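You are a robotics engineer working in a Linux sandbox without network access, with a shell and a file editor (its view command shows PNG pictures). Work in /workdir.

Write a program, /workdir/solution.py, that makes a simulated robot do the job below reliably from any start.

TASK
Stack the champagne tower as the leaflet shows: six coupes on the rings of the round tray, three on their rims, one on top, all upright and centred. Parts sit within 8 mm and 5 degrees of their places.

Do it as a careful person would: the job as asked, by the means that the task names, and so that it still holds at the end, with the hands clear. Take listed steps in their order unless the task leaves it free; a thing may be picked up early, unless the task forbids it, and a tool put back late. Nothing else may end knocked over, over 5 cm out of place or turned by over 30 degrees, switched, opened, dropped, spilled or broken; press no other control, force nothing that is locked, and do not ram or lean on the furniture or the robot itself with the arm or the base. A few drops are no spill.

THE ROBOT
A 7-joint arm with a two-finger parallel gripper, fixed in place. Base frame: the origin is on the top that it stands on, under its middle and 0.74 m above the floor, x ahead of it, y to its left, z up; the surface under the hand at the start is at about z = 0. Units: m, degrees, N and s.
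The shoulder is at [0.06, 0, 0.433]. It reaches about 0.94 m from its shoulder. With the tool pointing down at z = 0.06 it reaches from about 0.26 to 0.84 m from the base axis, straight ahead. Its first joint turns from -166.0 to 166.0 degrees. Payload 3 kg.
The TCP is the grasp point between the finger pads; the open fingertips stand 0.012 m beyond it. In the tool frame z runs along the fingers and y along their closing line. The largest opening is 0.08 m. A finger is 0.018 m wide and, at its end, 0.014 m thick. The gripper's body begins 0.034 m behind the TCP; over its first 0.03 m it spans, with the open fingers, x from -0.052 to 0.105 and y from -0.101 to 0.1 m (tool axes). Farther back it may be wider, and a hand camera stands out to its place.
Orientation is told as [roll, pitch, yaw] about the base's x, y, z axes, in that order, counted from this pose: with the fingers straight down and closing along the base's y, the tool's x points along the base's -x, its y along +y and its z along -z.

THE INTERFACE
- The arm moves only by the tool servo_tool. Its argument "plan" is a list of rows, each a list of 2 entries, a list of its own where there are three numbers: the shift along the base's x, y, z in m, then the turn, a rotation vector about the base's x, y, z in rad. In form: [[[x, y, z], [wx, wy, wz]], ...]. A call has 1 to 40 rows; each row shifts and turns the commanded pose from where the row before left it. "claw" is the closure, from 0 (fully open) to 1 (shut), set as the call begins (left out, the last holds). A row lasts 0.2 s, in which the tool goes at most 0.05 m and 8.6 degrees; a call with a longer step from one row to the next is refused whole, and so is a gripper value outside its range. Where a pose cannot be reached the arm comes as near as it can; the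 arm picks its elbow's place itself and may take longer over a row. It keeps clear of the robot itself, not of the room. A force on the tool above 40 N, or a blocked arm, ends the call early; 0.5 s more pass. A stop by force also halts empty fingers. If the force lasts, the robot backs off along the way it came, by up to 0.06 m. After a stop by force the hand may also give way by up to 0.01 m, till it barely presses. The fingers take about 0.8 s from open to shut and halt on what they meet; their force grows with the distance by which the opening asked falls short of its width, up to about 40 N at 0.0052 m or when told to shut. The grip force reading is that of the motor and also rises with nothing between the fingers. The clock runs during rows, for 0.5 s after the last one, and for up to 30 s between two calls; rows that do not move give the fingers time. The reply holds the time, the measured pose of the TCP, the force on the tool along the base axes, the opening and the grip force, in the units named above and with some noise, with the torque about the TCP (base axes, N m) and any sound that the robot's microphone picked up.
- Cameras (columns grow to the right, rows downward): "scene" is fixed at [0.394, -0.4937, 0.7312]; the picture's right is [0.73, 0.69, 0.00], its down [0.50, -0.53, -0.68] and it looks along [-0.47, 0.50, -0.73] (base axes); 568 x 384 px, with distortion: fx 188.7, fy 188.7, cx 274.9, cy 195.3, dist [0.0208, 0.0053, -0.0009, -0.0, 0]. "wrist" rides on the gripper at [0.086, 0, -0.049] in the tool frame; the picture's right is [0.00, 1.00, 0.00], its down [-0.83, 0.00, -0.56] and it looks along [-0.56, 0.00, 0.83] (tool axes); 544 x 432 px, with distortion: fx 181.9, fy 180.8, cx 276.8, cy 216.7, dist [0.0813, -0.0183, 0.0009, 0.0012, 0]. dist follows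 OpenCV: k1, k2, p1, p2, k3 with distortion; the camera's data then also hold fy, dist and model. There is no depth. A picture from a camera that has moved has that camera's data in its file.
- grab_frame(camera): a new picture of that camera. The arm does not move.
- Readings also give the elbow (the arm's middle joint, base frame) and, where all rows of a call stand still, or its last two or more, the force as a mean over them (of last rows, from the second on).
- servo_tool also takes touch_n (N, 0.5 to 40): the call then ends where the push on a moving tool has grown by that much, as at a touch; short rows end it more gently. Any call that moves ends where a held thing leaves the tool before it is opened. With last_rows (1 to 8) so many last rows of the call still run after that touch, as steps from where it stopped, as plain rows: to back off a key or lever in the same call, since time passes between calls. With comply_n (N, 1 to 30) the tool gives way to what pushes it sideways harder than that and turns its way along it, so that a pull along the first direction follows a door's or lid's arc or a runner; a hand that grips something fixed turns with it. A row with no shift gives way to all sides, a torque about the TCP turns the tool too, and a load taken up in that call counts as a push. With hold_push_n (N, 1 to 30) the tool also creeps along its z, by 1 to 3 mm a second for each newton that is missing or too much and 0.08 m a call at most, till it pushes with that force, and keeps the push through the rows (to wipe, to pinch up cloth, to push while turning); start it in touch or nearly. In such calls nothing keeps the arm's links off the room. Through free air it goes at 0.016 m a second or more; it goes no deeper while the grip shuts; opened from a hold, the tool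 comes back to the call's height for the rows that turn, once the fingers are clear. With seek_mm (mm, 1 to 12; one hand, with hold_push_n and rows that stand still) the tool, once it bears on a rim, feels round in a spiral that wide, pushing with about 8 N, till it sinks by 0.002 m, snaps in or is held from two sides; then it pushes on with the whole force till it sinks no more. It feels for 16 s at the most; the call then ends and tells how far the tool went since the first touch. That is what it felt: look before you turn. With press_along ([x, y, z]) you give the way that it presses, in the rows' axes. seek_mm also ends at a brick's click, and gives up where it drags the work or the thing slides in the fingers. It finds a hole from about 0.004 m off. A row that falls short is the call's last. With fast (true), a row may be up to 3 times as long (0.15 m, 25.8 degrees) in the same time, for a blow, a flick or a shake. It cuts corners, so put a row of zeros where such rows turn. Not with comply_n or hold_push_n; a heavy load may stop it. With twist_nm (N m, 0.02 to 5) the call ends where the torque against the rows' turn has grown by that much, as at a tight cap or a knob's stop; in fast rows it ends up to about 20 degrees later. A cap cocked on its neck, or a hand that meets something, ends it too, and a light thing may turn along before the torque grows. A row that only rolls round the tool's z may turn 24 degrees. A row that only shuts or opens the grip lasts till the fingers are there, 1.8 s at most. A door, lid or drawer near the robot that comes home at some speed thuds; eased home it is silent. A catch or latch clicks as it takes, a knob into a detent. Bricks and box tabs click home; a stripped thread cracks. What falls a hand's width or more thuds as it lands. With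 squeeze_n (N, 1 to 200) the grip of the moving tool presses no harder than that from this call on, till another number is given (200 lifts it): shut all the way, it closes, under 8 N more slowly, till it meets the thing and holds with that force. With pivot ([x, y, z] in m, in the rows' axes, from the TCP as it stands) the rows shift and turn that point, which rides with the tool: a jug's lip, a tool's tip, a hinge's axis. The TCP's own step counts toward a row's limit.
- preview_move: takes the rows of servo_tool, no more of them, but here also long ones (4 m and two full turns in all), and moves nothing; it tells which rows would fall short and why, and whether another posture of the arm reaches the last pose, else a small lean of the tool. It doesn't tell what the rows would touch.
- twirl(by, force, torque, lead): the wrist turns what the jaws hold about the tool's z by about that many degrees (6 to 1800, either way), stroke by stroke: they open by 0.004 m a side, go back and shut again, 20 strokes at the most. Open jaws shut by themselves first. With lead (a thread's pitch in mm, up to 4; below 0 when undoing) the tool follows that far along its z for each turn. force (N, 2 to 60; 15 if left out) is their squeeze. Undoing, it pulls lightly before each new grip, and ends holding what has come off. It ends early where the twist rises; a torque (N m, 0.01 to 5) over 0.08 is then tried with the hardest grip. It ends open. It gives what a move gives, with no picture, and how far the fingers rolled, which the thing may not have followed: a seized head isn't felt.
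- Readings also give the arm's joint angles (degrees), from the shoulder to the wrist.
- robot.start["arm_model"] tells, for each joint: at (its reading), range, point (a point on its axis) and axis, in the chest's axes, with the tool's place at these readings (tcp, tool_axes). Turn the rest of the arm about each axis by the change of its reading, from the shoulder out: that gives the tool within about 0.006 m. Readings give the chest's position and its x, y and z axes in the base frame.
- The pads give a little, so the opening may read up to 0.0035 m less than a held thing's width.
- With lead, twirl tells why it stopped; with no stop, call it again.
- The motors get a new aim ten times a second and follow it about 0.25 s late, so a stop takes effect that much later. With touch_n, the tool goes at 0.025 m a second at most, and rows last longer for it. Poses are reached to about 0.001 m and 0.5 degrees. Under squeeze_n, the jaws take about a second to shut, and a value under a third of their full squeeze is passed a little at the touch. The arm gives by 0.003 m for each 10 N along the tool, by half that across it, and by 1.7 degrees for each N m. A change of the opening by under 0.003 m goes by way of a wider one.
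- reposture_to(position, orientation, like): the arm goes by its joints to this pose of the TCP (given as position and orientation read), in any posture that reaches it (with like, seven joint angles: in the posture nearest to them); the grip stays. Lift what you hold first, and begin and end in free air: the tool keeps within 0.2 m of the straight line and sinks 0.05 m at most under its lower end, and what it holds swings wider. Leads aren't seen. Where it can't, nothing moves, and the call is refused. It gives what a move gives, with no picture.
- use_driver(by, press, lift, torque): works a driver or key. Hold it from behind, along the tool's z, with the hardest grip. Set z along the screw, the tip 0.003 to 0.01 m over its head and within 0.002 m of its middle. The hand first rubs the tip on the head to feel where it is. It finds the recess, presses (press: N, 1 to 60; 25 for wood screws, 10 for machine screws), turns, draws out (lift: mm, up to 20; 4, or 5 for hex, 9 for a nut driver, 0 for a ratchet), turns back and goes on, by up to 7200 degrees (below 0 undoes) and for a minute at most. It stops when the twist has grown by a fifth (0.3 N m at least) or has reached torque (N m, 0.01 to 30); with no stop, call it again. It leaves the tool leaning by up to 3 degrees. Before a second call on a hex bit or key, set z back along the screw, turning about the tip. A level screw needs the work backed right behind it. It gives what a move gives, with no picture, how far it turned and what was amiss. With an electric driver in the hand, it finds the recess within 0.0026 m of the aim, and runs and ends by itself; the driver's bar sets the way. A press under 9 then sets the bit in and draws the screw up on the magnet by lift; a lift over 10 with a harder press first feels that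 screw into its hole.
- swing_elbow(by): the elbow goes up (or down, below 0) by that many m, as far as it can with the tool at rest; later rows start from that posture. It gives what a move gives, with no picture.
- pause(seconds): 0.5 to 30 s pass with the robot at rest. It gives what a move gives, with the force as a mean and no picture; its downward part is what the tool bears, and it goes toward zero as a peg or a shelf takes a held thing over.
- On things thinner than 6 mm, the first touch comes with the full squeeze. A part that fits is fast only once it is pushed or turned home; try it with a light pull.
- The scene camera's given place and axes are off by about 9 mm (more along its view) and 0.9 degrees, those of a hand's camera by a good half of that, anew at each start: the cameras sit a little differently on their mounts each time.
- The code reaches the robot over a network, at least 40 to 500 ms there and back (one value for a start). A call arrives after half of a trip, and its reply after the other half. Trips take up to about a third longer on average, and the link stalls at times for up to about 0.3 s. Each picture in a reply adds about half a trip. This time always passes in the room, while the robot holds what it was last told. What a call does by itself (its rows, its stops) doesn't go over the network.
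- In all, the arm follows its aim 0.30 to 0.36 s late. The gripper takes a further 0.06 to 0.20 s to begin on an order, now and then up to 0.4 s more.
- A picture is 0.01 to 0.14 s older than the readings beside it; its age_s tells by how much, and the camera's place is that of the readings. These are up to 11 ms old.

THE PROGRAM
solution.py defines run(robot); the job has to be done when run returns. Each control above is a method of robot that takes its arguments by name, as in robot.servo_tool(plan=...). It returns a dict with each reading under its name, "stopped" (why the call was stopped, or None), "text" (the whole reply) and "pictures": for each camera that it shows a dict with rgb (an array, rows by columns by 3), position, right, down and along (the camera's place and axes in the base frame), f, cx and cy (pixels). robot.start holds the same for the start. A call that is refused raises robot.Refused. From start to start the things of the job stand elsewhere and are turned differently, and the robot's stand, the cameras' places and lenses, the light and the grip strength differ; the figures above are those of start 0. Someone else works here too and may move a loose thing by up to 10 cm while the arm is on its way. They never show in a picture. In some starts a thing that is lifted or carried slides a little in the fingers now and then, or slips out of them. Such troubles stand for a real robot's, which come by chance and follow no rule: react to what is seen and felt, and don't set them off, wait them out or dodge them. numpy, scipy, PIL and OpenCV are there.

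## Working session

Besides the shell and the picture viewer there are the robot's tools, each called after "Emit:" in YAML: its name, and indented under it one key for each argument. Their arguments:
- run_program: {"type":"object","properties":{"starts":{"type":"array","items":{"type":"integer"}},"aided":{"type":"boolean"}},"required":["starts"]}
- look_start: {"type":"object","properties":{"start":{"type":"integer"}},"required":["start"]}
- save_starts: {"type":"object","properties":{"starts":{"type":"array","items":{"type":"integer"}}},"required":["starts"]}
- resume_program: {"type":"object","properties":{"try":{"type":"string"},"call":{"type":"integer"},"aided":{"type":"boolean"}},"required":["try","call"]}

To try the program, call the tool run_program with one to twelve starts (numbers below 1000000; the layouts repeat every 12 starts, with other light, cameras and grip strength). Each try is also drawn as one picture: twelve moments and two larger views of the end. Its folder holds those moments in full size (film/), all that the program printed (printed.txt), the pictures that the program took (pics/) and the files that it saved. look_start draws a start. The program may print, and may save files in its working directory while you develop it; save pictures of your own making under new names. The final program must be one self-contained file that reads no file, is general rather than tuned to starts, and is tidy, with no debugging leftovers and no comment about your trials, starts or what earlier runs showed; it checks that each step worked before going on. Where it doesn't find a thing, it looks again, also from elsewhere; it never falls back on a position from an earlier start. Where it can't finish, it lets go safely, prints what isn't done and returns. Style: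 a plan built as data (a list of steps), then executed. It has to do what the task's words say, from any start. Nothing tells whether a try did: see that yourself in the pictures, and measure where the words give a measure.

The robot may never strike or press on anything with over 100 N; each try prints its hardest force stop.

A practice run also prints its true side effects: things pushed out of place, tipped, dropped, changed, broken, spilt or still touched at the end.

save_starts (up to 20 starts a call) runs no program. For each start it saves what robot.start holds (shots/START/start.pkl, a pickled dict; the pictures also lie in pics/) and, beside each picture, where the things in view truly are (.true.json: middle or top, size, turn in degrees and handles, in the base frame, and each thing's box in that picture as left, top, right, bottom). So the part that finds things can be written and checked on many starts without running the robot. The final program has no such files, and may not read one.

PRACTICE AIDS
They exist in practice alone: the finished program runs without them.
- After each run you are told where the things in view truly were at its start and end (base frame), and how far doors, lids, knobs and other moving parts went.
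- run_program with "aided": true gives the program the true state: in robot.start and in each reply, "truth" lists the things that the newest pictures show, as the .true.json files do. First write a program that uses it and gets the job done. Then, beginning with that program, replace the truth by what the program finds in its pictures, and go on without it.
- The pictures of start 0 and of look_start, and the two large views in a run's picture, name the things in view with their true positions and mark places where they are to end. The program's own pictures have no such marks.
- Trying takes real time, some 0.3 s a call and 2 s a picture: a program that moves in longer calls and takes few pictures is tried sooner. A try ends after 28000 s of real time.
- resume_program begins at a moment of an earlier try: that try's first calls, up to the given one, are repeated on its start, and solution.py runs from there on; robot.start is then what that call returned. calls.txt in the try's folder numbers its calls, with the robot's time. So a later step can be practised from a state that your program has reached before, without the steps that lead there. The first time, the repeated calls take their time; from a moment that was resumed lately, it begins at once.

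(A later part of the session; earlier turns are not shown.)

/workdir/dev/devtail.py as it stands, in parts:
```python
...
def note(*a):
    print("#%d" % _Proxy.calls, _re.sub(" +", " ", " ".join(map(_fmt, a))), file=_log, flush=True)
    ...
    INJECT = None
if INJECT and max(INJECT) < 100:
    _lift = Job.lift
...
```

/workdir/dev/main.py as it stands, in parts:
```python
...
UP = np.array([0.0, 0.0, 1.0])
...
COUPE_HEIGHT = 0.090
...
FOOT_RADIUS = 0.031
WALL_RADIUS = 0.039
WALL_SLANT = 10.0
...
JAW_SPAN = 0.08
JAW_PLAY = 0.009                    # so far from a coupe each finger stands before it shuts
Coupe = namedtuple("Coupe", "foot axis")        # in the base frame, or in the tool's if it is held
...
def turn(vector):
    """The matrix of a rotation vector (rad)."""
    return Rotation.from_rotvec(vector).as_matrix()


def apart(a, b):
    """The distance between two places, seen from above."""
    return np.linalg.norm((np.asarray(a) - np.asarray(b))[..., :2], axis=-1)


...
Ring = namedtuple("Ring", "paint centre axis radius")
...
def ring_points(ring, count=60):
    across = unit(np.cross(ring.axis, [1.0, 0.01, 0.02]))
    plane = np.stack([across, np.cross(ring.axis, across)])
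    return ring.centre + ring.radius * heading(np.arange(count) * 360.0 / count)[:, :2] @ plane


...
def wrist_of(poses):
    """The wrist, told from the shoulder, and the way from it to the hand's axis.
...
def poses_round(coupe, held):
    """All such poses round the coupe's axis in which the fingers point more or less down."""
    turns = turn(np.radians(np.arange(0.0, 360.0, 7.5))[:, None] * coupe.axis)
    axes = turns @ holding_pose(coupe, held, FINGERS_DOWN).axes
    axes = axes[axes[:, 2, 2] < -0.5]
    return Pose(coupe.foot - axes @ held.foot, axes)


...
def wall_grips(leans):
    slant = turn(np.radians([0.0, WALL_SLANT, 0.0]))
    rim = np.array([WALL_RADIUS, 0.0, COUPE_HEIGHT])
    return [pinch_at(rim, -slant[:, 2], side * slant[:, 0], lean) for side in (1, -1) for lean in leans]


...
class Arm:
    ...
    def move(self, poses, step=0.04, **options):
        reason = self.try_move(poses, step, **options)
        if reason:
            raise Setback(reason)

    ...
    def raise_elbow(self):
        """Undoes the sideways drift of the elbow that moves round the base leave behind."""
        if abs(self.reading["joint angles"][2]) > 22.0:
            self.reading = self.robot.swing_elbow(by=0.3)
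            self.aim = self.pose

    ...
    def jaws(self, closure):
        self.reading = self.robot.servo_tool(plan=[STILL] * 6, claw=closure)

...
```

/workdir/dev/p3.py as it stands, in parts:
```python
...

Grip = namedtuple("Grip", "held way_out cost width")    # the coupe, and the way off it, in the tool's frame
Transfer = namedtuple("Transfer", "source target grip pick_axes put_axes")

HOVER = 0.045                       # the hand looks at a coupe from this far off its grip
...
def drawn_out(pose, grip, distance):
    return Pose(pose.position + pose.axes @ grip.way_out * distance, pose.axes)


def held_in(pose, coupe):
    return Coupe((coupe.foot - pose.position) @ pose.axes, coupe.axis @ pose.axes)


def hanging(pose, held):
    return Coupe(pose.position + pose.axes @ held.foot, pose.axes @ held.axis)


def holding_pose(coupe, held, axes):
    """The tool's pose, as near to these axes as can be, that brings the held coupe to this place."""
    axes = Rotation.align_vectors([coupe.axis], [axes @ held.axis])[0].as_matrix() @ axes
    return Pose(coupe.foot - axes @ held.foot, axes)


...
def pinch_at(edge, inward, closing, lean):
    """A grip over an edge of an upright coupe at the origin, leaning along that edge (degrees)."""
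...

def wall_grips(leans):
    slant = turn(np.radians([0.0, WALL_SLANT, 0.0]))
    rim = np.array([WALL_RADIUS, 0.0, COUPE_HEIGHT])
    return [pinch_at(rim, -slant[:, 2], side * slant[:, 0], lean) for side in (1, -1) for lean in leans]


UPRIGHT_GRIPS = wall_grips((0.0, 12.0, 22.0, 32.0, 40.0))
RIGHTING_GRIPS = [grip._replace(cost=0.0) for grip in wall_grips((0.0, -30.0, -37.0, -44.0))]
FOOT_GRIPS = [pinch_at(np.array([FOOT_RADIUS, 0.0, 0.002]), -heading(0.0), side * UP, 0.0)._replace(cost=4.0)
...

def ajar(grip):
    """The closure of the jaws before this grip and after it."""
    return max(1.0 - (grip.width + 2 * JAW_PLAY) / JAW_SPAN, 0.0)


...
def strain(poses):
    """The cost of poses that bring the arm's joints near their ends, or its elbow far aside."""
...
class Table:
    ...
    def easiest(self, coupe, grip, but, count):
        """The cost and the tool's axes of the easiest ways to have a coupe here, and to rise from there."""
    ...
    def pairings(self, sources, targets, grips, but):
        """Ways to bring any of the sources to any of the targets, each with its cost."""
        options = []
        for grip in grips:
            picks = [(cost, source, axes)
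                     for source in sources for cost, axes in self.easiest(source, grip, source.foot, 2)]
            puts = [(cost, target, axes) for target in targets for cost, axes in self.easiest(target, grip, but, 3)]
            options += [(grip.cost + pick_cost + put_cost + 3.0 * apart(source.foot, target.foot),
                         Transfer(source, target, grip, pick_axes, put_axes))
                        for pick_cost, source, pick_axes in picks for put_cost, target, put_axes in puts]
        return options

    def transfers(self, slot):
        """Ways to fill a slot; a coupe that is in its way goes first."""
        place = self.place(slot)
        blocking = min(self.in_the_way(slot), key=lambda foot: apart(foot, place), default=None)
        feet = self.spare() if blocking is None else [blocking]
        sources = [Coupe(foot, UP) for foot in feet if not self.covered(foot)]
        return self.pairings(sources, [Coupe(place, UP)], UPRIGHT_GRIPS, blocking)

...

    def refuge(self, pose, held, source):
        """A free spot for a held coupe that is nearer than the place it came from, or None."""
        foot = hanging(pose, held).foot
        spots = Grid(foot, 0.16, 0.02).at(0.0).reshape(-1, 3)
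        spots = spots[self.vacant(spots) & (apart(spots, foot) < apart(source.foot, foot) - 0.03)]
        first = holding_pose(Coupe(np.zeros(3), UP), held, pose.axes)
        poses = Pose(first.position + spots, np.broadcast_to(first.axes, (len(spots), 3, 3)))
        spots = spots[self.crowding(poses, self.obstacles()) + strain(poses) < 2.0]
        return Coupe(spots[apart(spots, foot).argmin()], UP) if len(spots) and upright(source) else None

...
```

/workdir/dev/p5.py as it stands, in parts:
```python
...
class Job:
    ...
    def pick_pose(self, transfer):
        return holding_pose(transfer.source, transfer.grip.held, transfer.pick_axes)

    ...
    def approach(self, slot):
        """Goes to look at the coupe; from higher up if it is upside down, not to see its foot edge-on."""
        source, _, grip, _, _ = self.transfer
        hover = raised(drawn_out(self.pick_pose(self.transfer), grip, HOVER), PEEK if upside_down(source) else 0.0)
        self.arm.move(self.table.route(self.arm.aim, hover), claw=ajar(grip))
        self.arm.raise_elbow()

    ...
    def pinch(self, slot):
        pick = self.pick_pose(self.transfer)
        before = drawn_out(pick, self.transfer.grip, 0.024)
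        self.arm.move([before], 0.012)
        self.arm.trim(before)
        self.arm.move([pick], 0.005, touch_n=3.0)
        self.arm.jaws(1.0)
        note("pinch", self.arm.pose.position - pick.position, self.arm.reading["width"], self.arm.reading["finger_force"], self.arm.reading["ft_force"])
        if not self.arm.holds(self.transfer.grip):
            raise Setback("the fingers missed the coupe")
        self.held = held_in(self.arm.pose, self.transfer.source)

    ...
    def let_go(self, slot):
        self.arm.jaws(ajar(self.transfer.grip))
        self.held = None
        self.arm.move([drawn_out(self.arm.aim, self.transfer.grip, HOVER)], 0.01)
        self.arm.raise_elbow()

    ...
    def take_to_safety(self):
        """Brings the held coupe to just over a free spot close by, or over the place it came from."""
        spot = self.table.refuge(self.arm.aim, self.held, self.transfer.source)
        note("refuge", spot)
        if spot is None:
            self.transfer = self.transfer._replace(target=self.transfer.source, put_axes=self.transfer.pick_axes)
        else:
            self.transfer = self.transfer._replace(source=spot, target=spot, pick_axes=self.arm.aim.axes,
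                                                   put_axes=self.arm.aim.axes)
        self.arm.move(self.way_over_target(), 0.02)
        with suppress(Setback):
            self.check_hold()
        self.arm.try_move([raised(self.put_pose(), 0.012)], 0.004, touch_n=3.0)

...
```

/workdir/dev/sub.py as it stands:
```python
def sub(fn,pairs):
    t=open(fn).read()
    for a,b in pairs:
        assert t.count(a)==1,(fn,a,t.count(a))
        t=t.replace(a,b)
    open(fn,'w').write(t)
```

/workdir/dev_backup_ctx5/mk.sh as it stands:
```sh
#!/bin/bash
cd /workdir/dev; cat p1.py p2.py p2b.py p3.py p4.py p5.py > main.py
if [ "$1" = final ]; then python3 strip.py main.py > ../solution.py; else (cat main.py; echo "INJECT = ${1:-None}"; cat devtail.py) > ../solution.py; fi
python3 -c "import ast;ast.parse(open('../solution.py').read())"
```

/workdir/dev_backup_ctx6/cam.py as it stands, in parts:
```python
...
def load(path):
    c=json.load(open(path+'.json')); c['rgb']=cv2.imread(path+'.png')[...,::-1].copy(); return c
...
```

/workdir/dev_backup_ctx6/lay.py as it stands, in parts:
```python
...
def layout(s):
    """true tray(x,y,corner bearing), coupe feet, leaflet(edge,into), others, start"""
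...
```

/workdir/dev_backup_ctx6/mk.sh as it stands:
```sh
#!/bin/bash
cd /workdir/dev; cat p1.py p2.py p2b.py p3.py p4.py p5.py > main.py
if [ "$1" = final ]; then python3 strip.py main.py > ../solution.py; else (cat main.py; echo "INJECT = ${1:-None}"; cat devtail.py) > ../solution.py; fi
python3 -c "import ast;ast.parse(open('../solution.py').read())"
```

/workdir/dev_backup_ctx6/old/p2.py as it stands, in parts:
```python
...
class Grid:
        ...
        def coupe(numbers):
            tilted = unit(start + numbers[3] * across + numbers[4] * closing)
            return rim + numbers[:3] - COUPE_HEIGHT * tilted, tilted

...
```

View /workdir/runs/034_start301/film.png

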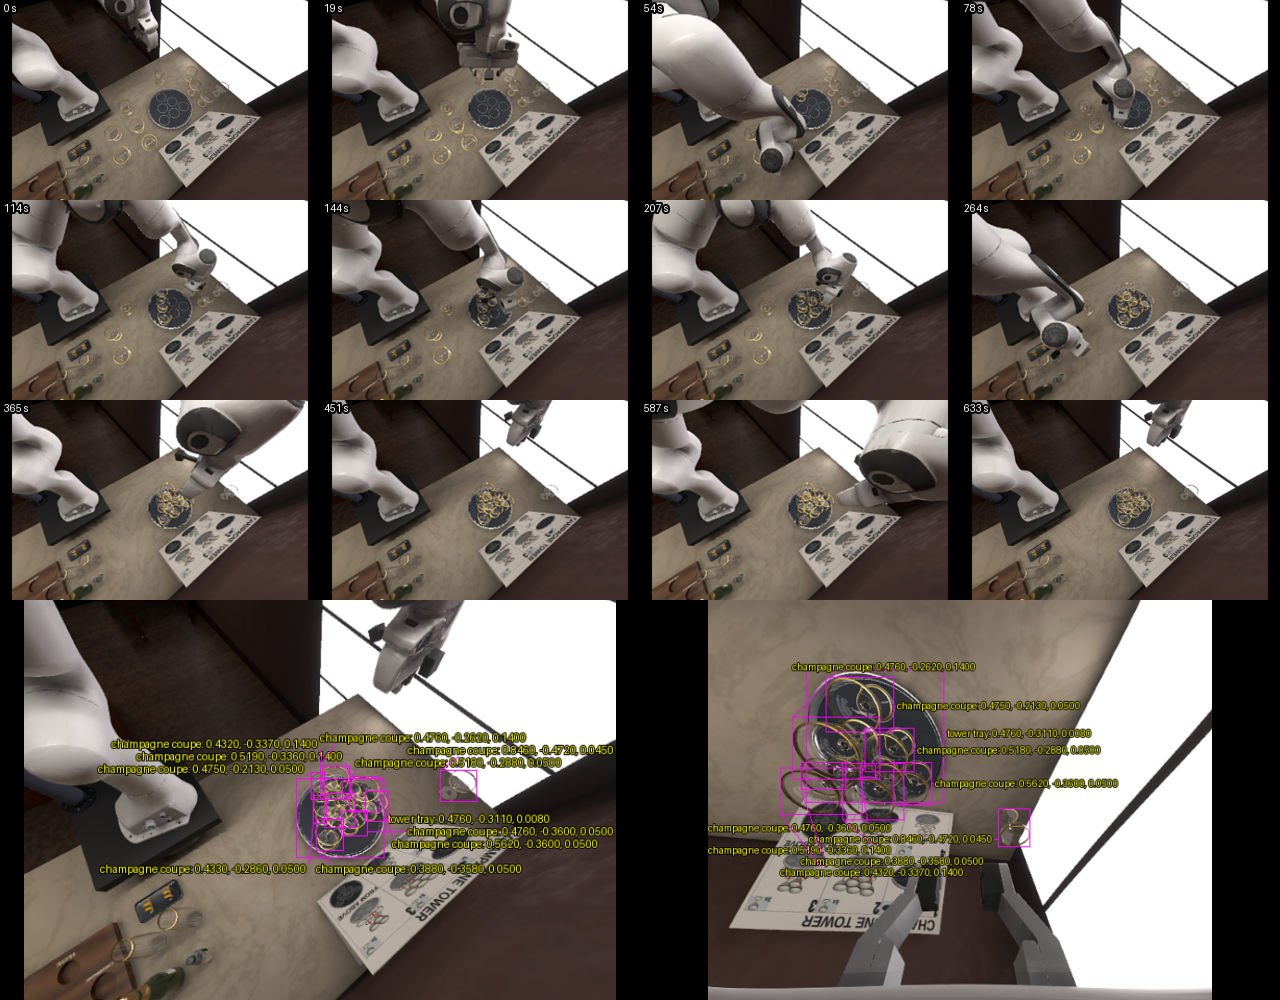

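```bash
cd /workdir; cat runs/034_start301/printed.txt | head -5; sed -n 225,275p runs/034_start301/calls.txt | cut -c1-200; ls runs/034_start301; cat dev/fk.py; cat dev/seed.py
```

```text
Setback: the coupe is no longer where it was
Setback: no coupe for the next place is in reach
Setback: no coupe for the next place is in reach
Setback: no coupe for the next place is in reach
Setback: no coupe for the next place is in reach
225 335.9 s servo_tool
226 336.1 s grab_frame
227 338.9 s servo_tool
228 339.0 s grab_frame
229 341.5 s servo_tool
230 341.6 s grab_frame
231 345.7 s preview_move
232 353.3 s servo_tool
233 353.4 s grab_frame
234 355.4 s servo_tool
235 357.3 s servo_tool
236 364.8 s servo_tool
237 364.9 s grab_frame
238 366.7 s servo_tool
239 366.8 s grab_frame
240 371.5 s servo_tool
241 371.6 s grab_frame
242 375.4 s servo_tool
243 375.6 s grab_frame
244 380.3 s preview_move
245 380.5 s preview_move
246 380.7 s preview_move
247 380.9 s preview_move
248 381.1 s preview_move
249 381.3 s preview_move
250 381.6 s preview_move
251 381.8 s preview_move
252 382.0 s preview_move
253 382.2 s preview_move
254 382.4 s preview_move
255 382.6 s preview_move
256 382.8 s preview_move
257 383.0 s preview_move
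258 383.2 s preview_move
259 383.5 s preview_move
260 383.7 s preview_move
261 383.9 s preview_move
262 384.1 s preview_move
263 384.3 s preview_move
264 384.5 s preview_move
265 384.8 s preview_move
266 385.0 s preview_move
267 385.2 s preview_move
268 385.4 s preview_move
269 385.6 s preview_move
270 385.8 s preview_move
271 386.0 s preview_move
272 386.2 s preview_move
273 386.5 s preview_move
274 386.7 s preview_move
275 386.9 s preview_move
calls.txt
film
film.png
pics
printed.txt
solution.py
import pickle,numpy as np
from main import *
M=pickle.load(open('../shots/0/start.pkl','rb'))['arm_model']
def fk(q):
    J=[dict(at=a,point=p,axis=x) for a,p,x in zip(M['at'],M['point'],M['axis'])]
    R=np.eye(3);t=np.zeros(3);pts=[]
    for j,a in zip(J,q):
        p=R@np.array(j['point'])+t; ax=R@np.array(j['axis']); r=turn(np.radians(a-j['at'])*unit(ax)); pts.append(p+[0,0,.433])
        R=r@R; t=r@(t-p)+p
    return Pose(R@np.array(M['tcp'])+t+[0,0,.433],R@np.array(M['tool_axes']).T),pts
if __name__=='__main__':
    import re
    np.set_printoptions(precision=3,suppress=True)
    for l in open('../runs/010_start0/log.txt'):
        if 'leant' in l:
            q=np.array(re.findall(r'\(([^()]*)\)',l)[-1].split(),float); P,pts=fk(q)
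            O=outline(Pose(P.position[None],P.axes[None]))[0]
            print(P.position,P.axes[:,2],'outline max y',O[:,1].max().round(3),O[O[:,1].argmax()],pts[4],pts[6])
from t12 import *
from lay import layout
run=sys.argv[1]; tray,V=setup(run); m=pickle.load(open(f"cache_{run}.pkl","rb"))[1]
_,f,leaf,_,_=layout(int(run.split("start")[1])%12); leaf=leaf or layout(2)[2]
print("None; SEED=",[np.round(x,5).tolist() for x in (f,tray,m,leaf)])
```

```bash
cd /workdir/dev; ./mk.sh final; cat > t40.py <<'E'
from main import *
import pickle
np.set_printoptions(precision=3,suppress=True,linewidth=200)
M=pickle.load(open('../shots/0/start.pkl','rb'))['arm_model']
for k in M: print(k, np.array(M[k]).round(3).tolist())
for d in (0.868,0.88,0.89,0.90,0.917,0.94):
    c=Coupe(np.array([0.06+d,0,0]),UP); out=[]
    for lean in (0,12,22,32,40,46,52,58):
        best=(9,)
        for g in wall_grips((lean,)):
            P=poses_round(c,g.held)
            if len(P.position)==0: continue
            s=np.linalg.norm(wrist_of(P)[0],axis=-1); i=s.argmin()
            best=min(best,(s[i].round(3),))
        out.append(best[0])
    print(d,out)
E
python3 t40.py; cat lay.py; python3 - <<'E'
import sys; sys.path.insert(0,'/workdir/dev')
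from lay import layout
import numpy as np
for k in range(12):
    L=layout(k); f=np.array(L[1]); d=np.hypot(f[:,0]-0.06,f[:,1]); print(k,np.sort(d)[::-1][:4].round(3))
E
```

```text
at [5.49, -12.29, 2.27, 148.76, 0.7, 43.52, 7.18]
range [[-164.0, 164.0], [-99.0, 99.0], [-164.0, 164.0], [6.0, 174.0], [-164.0, 164.0], [-33.0, 179.0], [-209.0, 119.0]]
point [[0.06, 0.0, 0.0], [0.06, 0.0, 0.0], [-0.007, -0.006, 0.309], [0.073, 0.004, 0.326], [0.394, 0.046, 0.105], [0.394, 0.046, 0.105], [0.482, 0.057, -0.002]]
axis [[0.0, 0.0, 1.0], [-0.096, 0.995, 0.0], [-0.212, -0.02, 0.977], [-0.134, 0.991, -0.008], [0.683, 0.086, -0.725], [-0.125, 0.992, 0.0], [0.0, 0.0, -1.0]]
import pickle,json,glob,numpy as np
def layout(s):
    """true tray(x,y,corner bearing), coupe feet, leaflet(edge,into), others, start"""
    st=pickle.load(open(f'../shots/{s}/start.pkl','rb')); T={}
    for f in glob.glob(f'../shots/{s}/pics/*.true.json'):
        for t in json.load(open(f))['things']: T[tuple(t['centre'])]=t
    for k in (s+12,):
        for f in glob.glob(f'../runs/006_start{k}/snap*.pkl'):
            for t in pickle.load(open(f,'rb'))[0].get('truth',[]):
                if 'coupe' not in t['name']: T[tuple(t['centre'])]=t
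    T=list(T.values()); tr=[t for t in T if 'tray' in t['name']][0]
    lf=[t for t in T if t['name']=='leaflet']
    feet=[np.array(t['centre'])*[1,1,0] for t in T if 'coupe' in t['name']]
    if lf:
        a=np.radians(lf[0]['yaw']+90); into=np.array([np.cos(a),np.sin(a),0]); leaf=(np.array(lf[0]['centre'])*[1,1,0]-0.0965*into,into)
    else: leaf=None
    return np.array([*tr['centre'][:2],(tr['yaw']-90)%120]),feet,leaf,[t for t in T if t['name'] not in('leaflet','tower tray','champagne coupe')],st
0 [0.525 0.464 0.455 0.414]
1 [0.868 0.752 0.719 0.699]
2 [0.817 0.794 0.758 0.698]
3 [0.842 0.776 0.745 0.7  ]
4 [0.851 0.789 0.75  0.712]
5 [0.839 0.777 0.759 0.709]
6 [0.851 0.795 0.751 0.7  ]
7 [0.531 0.472 0.455 0.437]
8 [0.853 0.789 0.75  0.713]
9 [0.864 0.786 0.762 0.698]
10 [0.824 0.809 0.751 0.707]
11 [0.516 0.51  0.455 0.428]Traceback (most recent call last):
  File "/workdir/dev/t40.py", line 5, in <module>
    for k in M: print(k, np.array(M[k]).round(3).tolist())
                         ~~~~~~~~~~~~~~~~~~~~^^^
numpy._core._exceptions._UFuncOutputCastingError: Cannot cast ufunc 'multiply' output from dtype('float64') to dtype('bool') with casting rule 'same_kind'
```

```bash
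cd /workdir; grep -l "no longer where" runs/*/printed.txt | wc -l; ls runs | wc -l; for f in $(grep -l "no longer where" runs/*/printed.txt); do d=$(dirname $f); if [ -f $d/log.txt ]; then echo $d; grep -n -i -m3 "sight\|no longer" $d/log.txt | head -0; fi; done | head -50; grep -n "note(" dev/p5.py
```

```text
42
148
runs/008_start2
runs/013_start29
runs/013_start35
runs/015_start0
runs/016_start4
runs/017_start36
runs/017_start37
runs/017_start38
runs/017_start44
runs/017_start45
runs/017_start47
runs/018_start7
runs/018_start8
runs/019_start100
runs/019_start107
runs/019_start109
runs/021_start1
runs/021_start3
runs/021_start4
runs/021_start5
runs/022_start50
runs/022_start54
runs/022_start57
runs/026_start65
runs/026_start70
runs/029_start1
runs/029_start3
runs/030_start0
runs/030_start2
runs/030_start4
runs/031_start2
runs/031_start4
runs/031_start5
runs/032_start63
runs/033_start63
32:            note("room", self.table.room(self.arm.pose), self.arm.reading["joint angles"])
57:        note("search", tray, score)
68:        note("tray", tray, mount, shares)
73:        note("leaflet", leaflet)
93:        note("survey", len(table.feet), table.open_slots(), [min((1000 * (f - table.mark(s)) for f in table.feet), key=np.linalg.norm)[:2].round(1) for s in SLOTS if s not in table.open_slots()])
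125:        if options: note("CHOOSE", *[(n, c, t.source.foot, t.target.foot, t.grip.cost, to_polar(self.pick_pose(t)), to_polar(holding_pose(t.target, t.grip.held, t.put_axes))) for n, (c, t) in enumerate(options) if t is self.transfer], len(options))
151:        note("sight", coupe, coupe.foot - source.foot, shown)
164:        note("pinch", self.arm.pose.position - pick.position, self.arm.reading["width"], self.arm.reading["finger_force"], self.arm.reading["ft_force"])
175:        note("hold", coupe.foot + 0.045 * coupe.axis, "tilt", np.degrees(np.arccos(coupe.axis[2])), "slid", 1000 * (bite(held_in(pose, coupe)) - bite(self.transfer.grip.held)), "moved", 1000 * np.linalg.norm(held_in(pose, coupe).foot - self.held.foot), shown, self.arm.reading["width"])
221:        note("touch", touched and touched[:60], self.arm.pose.position - put.position, self.arm.reading["ft_force"], self.arm.reading["width"])
236:        note("stand", target.foot, coupe.foot - target.foot, shown)
253:        note("refuge", spot)
305:            note("SETBACK", reason, job.arm.reading["position"], job.arm.reading["width"])
```

```bash
cd /workdir/dev; sed -i '/^for k in M/d' t40.py; python3 t40.py; cd ..; for d in runs/013_start29 runs/013_start35 runs/017_start3[678] runs/017_start4[457] runs/021_start[1345] runs/022_start5[047] runs/026_start65 runs/026_start70; do echo $d; python3 - $d <<'E'
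import sys,re,numpy as np
L=open(sys.argv[1]+'/log.txt').read().split('\n')
n=0
for i,l in enumerate(L):
    if ' sight ' in l:
        n+=1
        if i+1<len(L) and 'no longer' in ' '.join(L[i+1:i+2]): print('  sight no',n,l[:110])
E
done
```

```text
0.868 [np.float64(0.725), np.float64(0.718), np.float64(0.706), np.float64(0.697), np.float64(0.692), np.float64(0.69), np.float64(0.689), np.float64(0.689)]
0.88 [np.float64(0.737), np.float64(0.729), np.float64(0.718), np.float64(0.708), np.float64(0.703), np.float64(0.701), np.float64(0.7), np.float64(0.7)]
0.89 [np.float64(0.746), np.float64(0.739), np.float64(0.727), np.float64(0.718), np.float64(0.712), np.float64(0.71), np.float64(0.709), np.float64(0.709)]
0.9 [np.float64(0.756), np.float64(0.749), np.float64(0.737), np.float64(0.727), np.float64(0.722), np.float64(0.72), np.float64(0.719), np.float64(0.719)]
0.917 [np.float64(0.773), np.float64(0.765), np.float64(0.754), np.float64(0.743), np.float64(0.738), np.float64(0.736), np.float64(0.735), np.float64(0.735)]
0.94 [np.float64(0.795), np.float64(0.788), np.float64(0.776), np.float64(0.765), np.float64(0.76), np.float64(0.758), np.float64(0.756), np.float64(0.756)]
runs/013_start29
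  sight no 4 #82 sight [ 0.6955 -0.4408 0. ] [ 0.0099 -0.01 0. ] [[0.1667 0. ]]
runs/013_start35
  sight no 3 #57 sight [0.4297 0.157 0. ] [ 0.0057 -0.0014 0. ] [[0.05 0.0667]]
runs/017_start36
  sight no 7 #165 sight ([ 0.1494 -0.2724 0. ] [0. 0. 1.]) [-0.0057 0.0044 0. ] [[0.1333 0.05 ]]
runs/017_start37
  sight no 6 #135 sight ([ 0.7518 -0.2079 0. ] [0. 0. 1.]) [ 0.0021 -0.0003 0. ] [[0.05 0.2 ]]
runs/017_start38
  sight no 3 #76 sight ([ 0.2381 -0.4299 0. ] [0. 0. 1.]) [ 0.0041 -0.0007 0. ] [[0.0667 0.0833]]
runs/017_start44
  sight no 2 #34 sight ([0.7333 0.2604 0. ] [0. 0. 1.]) [0.0073 0.004 0. ] [[0.15 0. ]]
runs/017_start45
  sight no 8 #206 sight ([ 0.8079 -0.1906 0. ] [0. 0. 1.]) [-0.0114 0.0124 0. ] [[0.1167 0. ]]
runs/017_start47
  sight no 9 #218 sight ([ 0.4061 -0.378 0. ] [0. 0. 1.]) [0.0009 0.008 0. ] [[0.05 0. ]]
runs/021_start1
  sight no 3 #59 sight ([ 0.6826 -0.3104 0. ] [0. 0. 1.]) [-0.0054 -0.0011 0. ] [[0.15 0. ]]
runs/021_start3
  sight no 10 #242 sight ([ 0.3721 -0.2302 0. ] [0. 0. 1.]) [-0.0074 0.0035 0. ] [[0.1167 0.1 ]]
runs/021_start4
  sight no 5 #119 sight ([ 0.4669 -0.0959 0. ] [0. 0. 1.]) [-0.002 -0.008 0. ] [[0.1 0.0833]]
runs/021_start5
  sight no 8 #185 sight ([ 0.7916 -0.2075 0. ] [0. 0. 1.]) [-0.0148 0.0108 0. ] [[0.1333 0. ]]
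runs/022_start50
  sight no 1 #15 sight ([ 0.705 -0.1474 0. ] [0. 0. 1.]) [0.0064 0.0068 0. ] [[0.2 0. ]]
runs/022_start54
  sight no 1 #28 sight ([ 0.6768 -0.1854 0. ] [0. 0. 1.]) [-0.0093 -0.0021 0. ] [[0.15 0. ]]
runs/022_start57
  sight no 9 #228 sight ([ 0.3879 -0.4079 0.036 ] [0.9934 0.0294 0.1104]) [ 0.0013 -0.0007 0. ] [[0.1167 0.1667]]
  sight no 10 #258 sight ([ 0.5239 -0.289 0.095 ] [0. 0. 1.]) [-0.0017 -0.0047 0. ] [[0.0833 0.25 ]]
  sight no 11 #285 sight ([ 0.5202 -0.2902 0.095 ] [0. 0. 1.]) [-0.0035 -0.0034 0. ] [[0.1 0.2]]
  sight no 12 #348 sight ([ 0.3831 -0.4052 0.036 ] [0.991 0.076 0.1104]) [-0.0036 -0.0062 0. ] [[0.0833 0.35 ]]
runs/026_start65
  sight no 5 #106 sight ([ 0.6911 -0.4273 0. ] [0. 0. 1.]) [0.0059 0.0024 0. ] [[0.2333 0. ]]
runs/026_start70
  sight no 9 #219 sight ([ 0.7993 -0.3584 0. ] [0. 0. 1.]) [-0.0019 0.0023 0. ] [[0.0833 0. ]]
```

```bash
cd /workdir; cp -r dev dev_backup_ctx7; cd dev; python3 - <<'E'
from sub import sub
sub('p3.py',[
('''Grip = namedtuple("Grip", "held way_out cost width")    # the coupe, and the way off it, in the tool's frame
''','''# A grip tells the coupe, and the way off it, in the tool's frame. Its hook, if it has one, tells
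# how the open fingers meet a coupe that they tip into the grip as they shut.
Grip = namedtuple("Grip", "held way_out cost width hook", defaults=[None])
'''),
('''def wall_grips(leans):
    slant = turn(np.radians([0.0, WALL_SLANT, 0.0]))
    rim = np.array([WALL_RADIUS, 0.0, COUPE_HEIGHT])
    return [pinch_at(rim, -slant[:, 2], side * slant[:, 0], lean) for side in (1, -1) for lean in leans]
''','''def wall_grips(leans, tip=0.0):
    """Grips over the rim; or over where it comes to be if the coupe tips on the edge of its foot (degrees)."""
    tipped, slant = turn(np.radians([[0.0, tip, 0.0], [0.0, tip + WALL_SLANT, 0.0]]))
    rim = [FOOT_RADIUS, 0.0, 0.0] + tipped @ [WALL_RADIUS - FOOT_RADIUS, 0.0, COUPE_HEIGHT]
    return [pinch_at(rim, -slant[:, 2], side * slant[:, 0], lean) for side in (1, -1) for lean in leans]
'''),
('''RIGHTING_GRIPS = ''','''HOOKING_GRIPS = [grip._replace(cost=cost, hook=hook._replace(width=JAW_SPAN - 2 * JAW_PLAY))
                 for tip, cost in ((15.0, 6.0), (22.0, 7.5))
                 for grip, hook in zip(wall_grips([0.0]), wall_grips([0.0], tip))]
RIGHTING_GRIPS = '''),
('''def ajar(grip):''','''def opening(grip):
    """The grip with which the fingers go to the coupe."""
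    return grip.hook or grip


def ajar(grip):'''),
('''self.easiest(source, grip, source.foot, 2)]''','''self.easiest(source, opening(grip), source.foot, 2)]'''),
('''[Coupe(place, UP)], UPRIGHT_GRIPS, blocking)''','''[Coupe(place, UP)], UPRIGHT_GRIPS + HOOKING_GRIPS, blocking)'''),
('''    def refuge(self, pose, held, source):
        """A free spot for a held coupe that is nearer than the place it came from, or None."""
        foot = hanging(pose, held).foot
''','''    def refuge(self, pose, held, transfer):
        """A free spot for a held coupe, or None if it had better go back to where it came from."""
        foot, source = hanging(pose, held).foot, transfer.source
        within = np.inf if transfer.grip.hook else apart(source.foot, foot) - 0.03
'''),
('''(apart(spots, foot) < apart(source.foot, foot) - 0.03)]''','''(apart(spots, foot) < within)]'''),
])
sub('p5.py',[
('''holding_pose(transfer.source, transfer.grip.held, transfer.pick_axes)''','''holding_pose(transfer.source, opening(transfer.grip).held, transfer.pick_axes)'''),
('''claw=ajar(grip))
        self.arm.raise_elbow()''','''claw=ajar(opening(grip)))
        self.arm.raise_elbow()'''),
('''self.held = held_in(self.arm.pose, self.transfer.source)''','''self.held = held_in(self.arm.pose, hanging(pick, self.transfer.grip.held))'''),
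('''self.held, self.transfer.source)
        note("refuge"''','''self.held, self.transfer)
        note("refuge"'''),
])
E
./mk.sh; cat > t41.py <<'E'
from main import *
np.set_printoptions(precision=3,suppress=True,linewidth=200)
for g in HOOKING_GRIPS:
    h=g.hook; rim=ring_points(Ring(None,h.held.foot+COUPE_HEIGHT*h.held.axis,h.held.axis,WALL_RADIUS),360)
    near=rim[np.abs(rim[:,1]).argmin()]
    print('near rim in tool frame',near,'way',g.way_out,h.way_out,ajar(h))
for d in (0.868,0.88,0.89,0.90,0.917,0.93,0.94,0.95):
    c=Coupe(np.array([0.06+d,0,0]),UP); out=[]
    for g in UPRIGHT_GRIPS[3:5]+HOOKING_GRIPS:
        P=poses_round(c,opening(g).held); s=np.linalg.norm(wrist_of(P)[0],axis=-1); k=strain(P); i=k.argmin()
        out.append("%.3f/%.1f"%(s[i],k[i]+g.cost))
    print(d,out)
E
python3 t41.py; sed -n 1,40p t12.py
```

```text
near rim in tool frame [-0.    -0.023  0.001] way [ 0. -0. -1.] [ 0.  0. -1.] 0.0
near rim in tool frame [0.    0.023 0.001] way [ 0.  0. -1.] [ 0. -0. -1.] 0.0
near rim in tool frame [ 0.    -0.033  0.005] way [ 0. -0. -1.] [ 0.  0. -1.] 0.0
near rim in tool frame [0.    0.033 0.005] way [ 0.  0. -1.] [ 0. -0. -1.] 0.0
0.868 ['0.697/3.5', '0.692/4.2', '0.676/6.3', '0.676/6.3', '0.674/7.6', '0.674/7.6']
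0.88 ['0.708/4.7', '0.704/5.3', '0.684/6.6', '0.684/6.7', '0.676/7.7', '0.676/7.7']
0.89 ['0.718/6.0', '0.713/6.4', '0.694/7.2', '0.694/7.3', '0.677/7.9', '0.680/7.9']
0.9 ['0.727/7.6', '0.723/7.9', '0.702/8.1', '0.703/8.2', '0.686/8.2', '0.686/8.2']
0.917 ['0.743/11.0', '0.739/11.0', '0.719/10.2', '0.720/10.3', '0.701/9.4', '0.702/9.5']
0.93 ['0.756/14.2', '0.751/13.9', '0.731/12.4', '0.732/12.6', '0.713/10.9', '0.714/11.0']
0.94 ['0.765/17.0', '0.761/16.6', '0.741/14.4', '0.742/14.6', '0.723/12.4', '0.724/12.5']
0.95 ['0.775/20.1', '0.770/19.5', '0.750/16.7', '0.751/17.0', '0.732/14.1', '0.733/14.2']
import sys,glob,json,time,pickle,os,re
import main
from main import *
from cam import load
main.note=lambda *a:0
np.set_printoptions(precision=3,suppress=True,linewidth=170)
def pics(run,cam='wrist'): return sorted((f[:-4] for f in glob.glob(f'../runs/{run}/pics/*_{cam}.png')),key=lambda f:int(f.split('/')[-1].split('_')[0]))
def setup(run):
    P=pics(run)[1:]; fn=f'cache_{run}.pkl'
    if not os.path.exists(fn):
        V=[View(load(p)) for p in P[:5]]
        tray,sc=spot_tray(V[2],V[2].position,0.3); tray,m,sh=calibrate(V,tray); pickle.dump((tray,m),open(fn,'wb'))
    tray,m=pickle.load(open(fn,'rb'))
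    return tray,[View(load(p)).mounted(m) for p in P]
if __name__=='__main__':
  for run,sl in (('014_start1',slice(-12,-8)),('014_start1',slice(-8,None)),('014_start3',slice(-12,-8)),('013_start29',slice(-12,-8)),('013_start29',slice(-8,None))):
    tray,V=setup(run); V=V[sl]; t=time.time()
    g,A,vt=find_fallen(V,tray,[]); print(run,round(time.time()-t,1))
    best=vt.max(0)
    for p in g.peaks(best,0.1,0.05)[:5]:
        ix=np.argwhere(apart(g.flat,p)<1e-5)[0]; a=A[vt[:,ix[0],ix[1]].argmax()]
        c,sh=measure_coupe(V,lying(p,a)); c2,sh2=measure_tilted(V,c,(3,2))
        print('  ',round(best[tuple(ix)],2),c.foot+.045*c.axis,round(bearing(c.axis)),np.sort(sh@[.65,.35])[::-1][:4],'|',c2.foot+.045*c2.axis,round(np.degrees(np.arccos(c2.axis[2]))),np.sort(sh2@[.65,.35])[::-1][:4])
```

```bash
cd /workdir/dev; python3 - <<'E'
from sub import sub
sub('p3.py',[
('''HOOKING_GRIPS = [grip._replace(cost=cost, hook=hook._replace(width=JAW_SPAN - 2 * JAW_PLAY))
                 for tip, cost in ((15.0, 6.0), (22.0, 7.5))
                 for grip, hook in zip(wall_grips([0.0]), wall_grips([0.0], tip))]
''','''HOOKING_GRIPS = [grip._replace(cost=6.5, hook=hook._replace(width=JAW_SPAN - 2 * JAW_PLAY))
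                 for grip, hook in zip(wall_grips([0.0]), wall_grips([0.0], tip=21.5))]
''')])
sub('p5.py',[
('''        self.arm.jaws(ajar(self.transfer.grip))
        self.held = None
        self.arm.move([drawn_out(self.arm.aim, self.transfer.grip, HOVER)], 0.01)
''','''        grip = self.transfer.grip if self.held else opening(self.transfer.grip)
        self.arm.jaws(ajar(grip))
        self.held = None
        self.arm.move([drawn_out(self.arm.aim, grip, HOVER)], 0.01)
''')])
E
cat >> devtail.py <<'E'

if INJECT and 300 in INJECT:
    HOOKING_GRIPS[:] = [g._replace(cost=-3.0) for g in HOOKING_GRIPS]
E
sed -i 's/if INJECT and max(INJECT) < 100/if INJECT and max(INJECT) < 100/' devtail.py; ./mk.sh "(300,)"; cat t4.py | head -40; timeout 500 python3 t4.py 1 2>&1 | tail -15
```

```text
import main,time,sys
from main import *
from lay import layout
main.note=lambda *a:0
np.set_printoptions(precision=2,suppress=True,linewidth=170)
for s in map(int,sys.argv[1:]):
    tray,feet,leaf,oth,st=layout(s)
    if leaf is None: leaf=layout(2)[2]
    T=Table(); T.tray,T.leaflet=tray,leaf; T.feet=feet; T.ever_seen=list(feet); out=[]; t0=time.time(); cur=over_tray(tray)[-1]; win=np.cross(UP,leaf[1]); mx=-9
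    for slot in T.open_slots():
        c,t=min(T.transfers(slot),key=lambda o:o[0])
        a=holding_pose(t.source,t.grip.held,t.pick_axes);b=holding_pose(t.target,t.grip.held,t.put_axes)
        w=T.route(cur,drawn_out(a,t.grip,HOVER))
        r=T.route(raised(a,.03),raised(b,OVER_RIMS),t.grip.held,t.source.foot)
        P=Pose(np.array([p.position for p in w+r]),np.array([p.axes for p in w+r])); mx=max(mx,((outline(P)-np.append(tray[:2],0))@win).max())
        out.append('%.1f/%d/%.2f/%d%%'%(c,round(25*t.grip.cost**.5),r[-2].position[2],100*np.mean([p.position[2]<0.13 for p in r])))
        T.remove(t.source); T.add(t.target); cur=raised(b,HOVER)
    print(s,' '.join(out),'win %.2f'%mx,round(time.time()-t0,1))
1 0.4/0/0.12/100% 0.9/0/0.21/92% 0.8/0/0.21/88% 0.8/0/0.21/92% 1.0/0/0.21/76% 0.8/0/0.21/80% 1.3/0/0.21/42% 1.6/0/0.25/57% 1.9/22/0.30/53% 5.0/22/0.30/50% win 0.40 6.1
```

Emit:
run_program:
  starts: [1,3]
  aided: true

```text
start 1: the program ran to its end; ended at 496 s after 304 calls; force stops 0; side effects: none; picture: runs/035_start1/film.png
truly, at the start (base frame, m): tower tray middle [0.476, -0.311, 0.008], turned -180.0 degrees; champagne coupe middle [0.555, -0.096, 0.045], turned -157.0 degrees; champagne coupe middle [0.686, -0.31, 0.045], turned -174.0 degrees; champagne coupe middle [0.686, -0.416, 0.045], turned -178.0 degrees; champagne coupe middle [0.749, -0.207, 0.045], turned 173.0 degrees; champagne coupe middle [0.819, -0.422, 0.045], turned -167.0 degrees; champagne coupe middle [0.233, -0.161, 0.045], turned 162.0 degrees; champagne coupe middle [0.229, -0.305, 0.045], turned -170.0 degrees; champagne coupe middle [0.234, -0.426, 0.045], turned -177.0 degrees; champagne coupe middle [0.092, -0.261, 0.045], turned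 148.0 degrees; champagne coupe middle [0.082, -0.391, 0.045], turned -169.0 degrees; leaflet middle [0.46, -0.582, 0.133], turned 180.0 degrees
truly, at the end (base frame, m): tower tray middle [0.476, -0.311, 0.008], turned -180.0 degrees; champagne coupe middle [0.476, -0.213, 0.05], turned 155.0 degrees; champagne coupe middle [0.476, -0.262, 0.14], turned -165.0 degrees; champagne coupe middle [0.518, -0.287, 0.05], turned -103.0 degrees; champagne coupe middle [0.561, -0.361, 0.05], turned 117.0 degrees; champagne coupe middle [0.432, -0.337, 0.14], turned 73.0 degrees; champagne coupe middle [0.433, -0.287, 0.05], turned 117.0 degrees; champagne coupe middle [0.391, -0.36, 0.05], turned 88.0 degrees; champagne coupe middle [0.52, -0.337, 0.14], turned -163.0 degrees; champagne coupe middle [0.476, -0.361, 0.05], turned 156.0 degrees; champagne coupe middle [0.476, -0.312, 0.23], turned -103.0 degrees; leaflet middle [0.46, -0.582, 0.133], turned 180.0 degrees
Setback: stopped in row 8: the held thing left the tool; the commanded pose is now the me
Setback: the coupe is no longer where it was
The tower stands.

start 3: the program ran to its end; ended at 474 s after 277 calls; force stops 0; side effects: none; picture: runs/035_start3/film.png
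truly, at the start (base frame, m): tower tray middle [0.547, 0.103, 0.008], turned -137.0 degrees; champagne coupe middle [0.628, 0.324, 0.045], turned -125.0 degrees; champagne coupe middle [0.711, 0.258, 0.045], turned -135.0 degrees; champagne coupe middle [0.78, 0.193, 0.045], turned -137.0 degrees; champagne coupe middle [0.709, 0.426, 0.045], turned -102.0 degrees; champagne coupe middle [0.835, 0.33, 0.045], turned -113.0 degrees; champagne coupe middle [0.257, 0.048, 0.045], turned -106.0 degrees; champagne coupe middle [0.387, -0.049, 0.045], turned -145.0 degrees; champagne coupe middle [0.461, -0.117, 0.045], turned -135.0 degrees; champagne coupe middle [0.255, -0.116, 0.045], turned -127.0 degrees; champagne coupe middle [0.379, -0.234, 0.045], turned -123.0 degrees; leaflet middle [0.737, -0.086, 0.133], turned -135.0 degrees; gin miniature middle [0.247, -0.339, 0.051], turned -135.0 degrees; gold-rimmed flute middle [0.184, -0.262, 0.072], turned -135.0 degrees; champagne piccolo middle [0.184, -0.403, 0.095], turned -135.0 degrees; gold-rimmed flute middle [0.113, -0.332, 0.072], turned -135.0 degrees
truly, at the end (base frame, m): tower tray middle [0.547, 0.103, 0.008], turned -137.0 degrees; champagne coupe middle [0.479, 0.175, 0.05], turned -113.0 degrees; champagne coupe middle [0.56, 0.15, 0.05], turned 164.0 degrees; champagne coupe middle [0.579, 0.068, 0.05], turned 118.0 degrees; champagne coupe middle [0.643, 0.126, 0.05], turned 144.0 degrees; champagne coupe middle [0.594, 0.115, 0.14], turned 136.0 degrees; champagne coupe middle [0.513, 0.139, 0.14], turned -58.0 degrees; champagne coupe middle [0.499, 0.092, 0.05], turned -92.0 degrees; champagne coupe middle [0.52, 0.01, 0.05], turned -150.0 degrees; champagne coupe middle [0.533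, 0.053, 0.14], turned -122.0 degrees; champagne coupe middle [0.547, 0.102, 0.23], turned -62.0 degrees; leaflet middle [0.737, -0.086, 0.133], turned -135.0 degrees
The tower stands.
```

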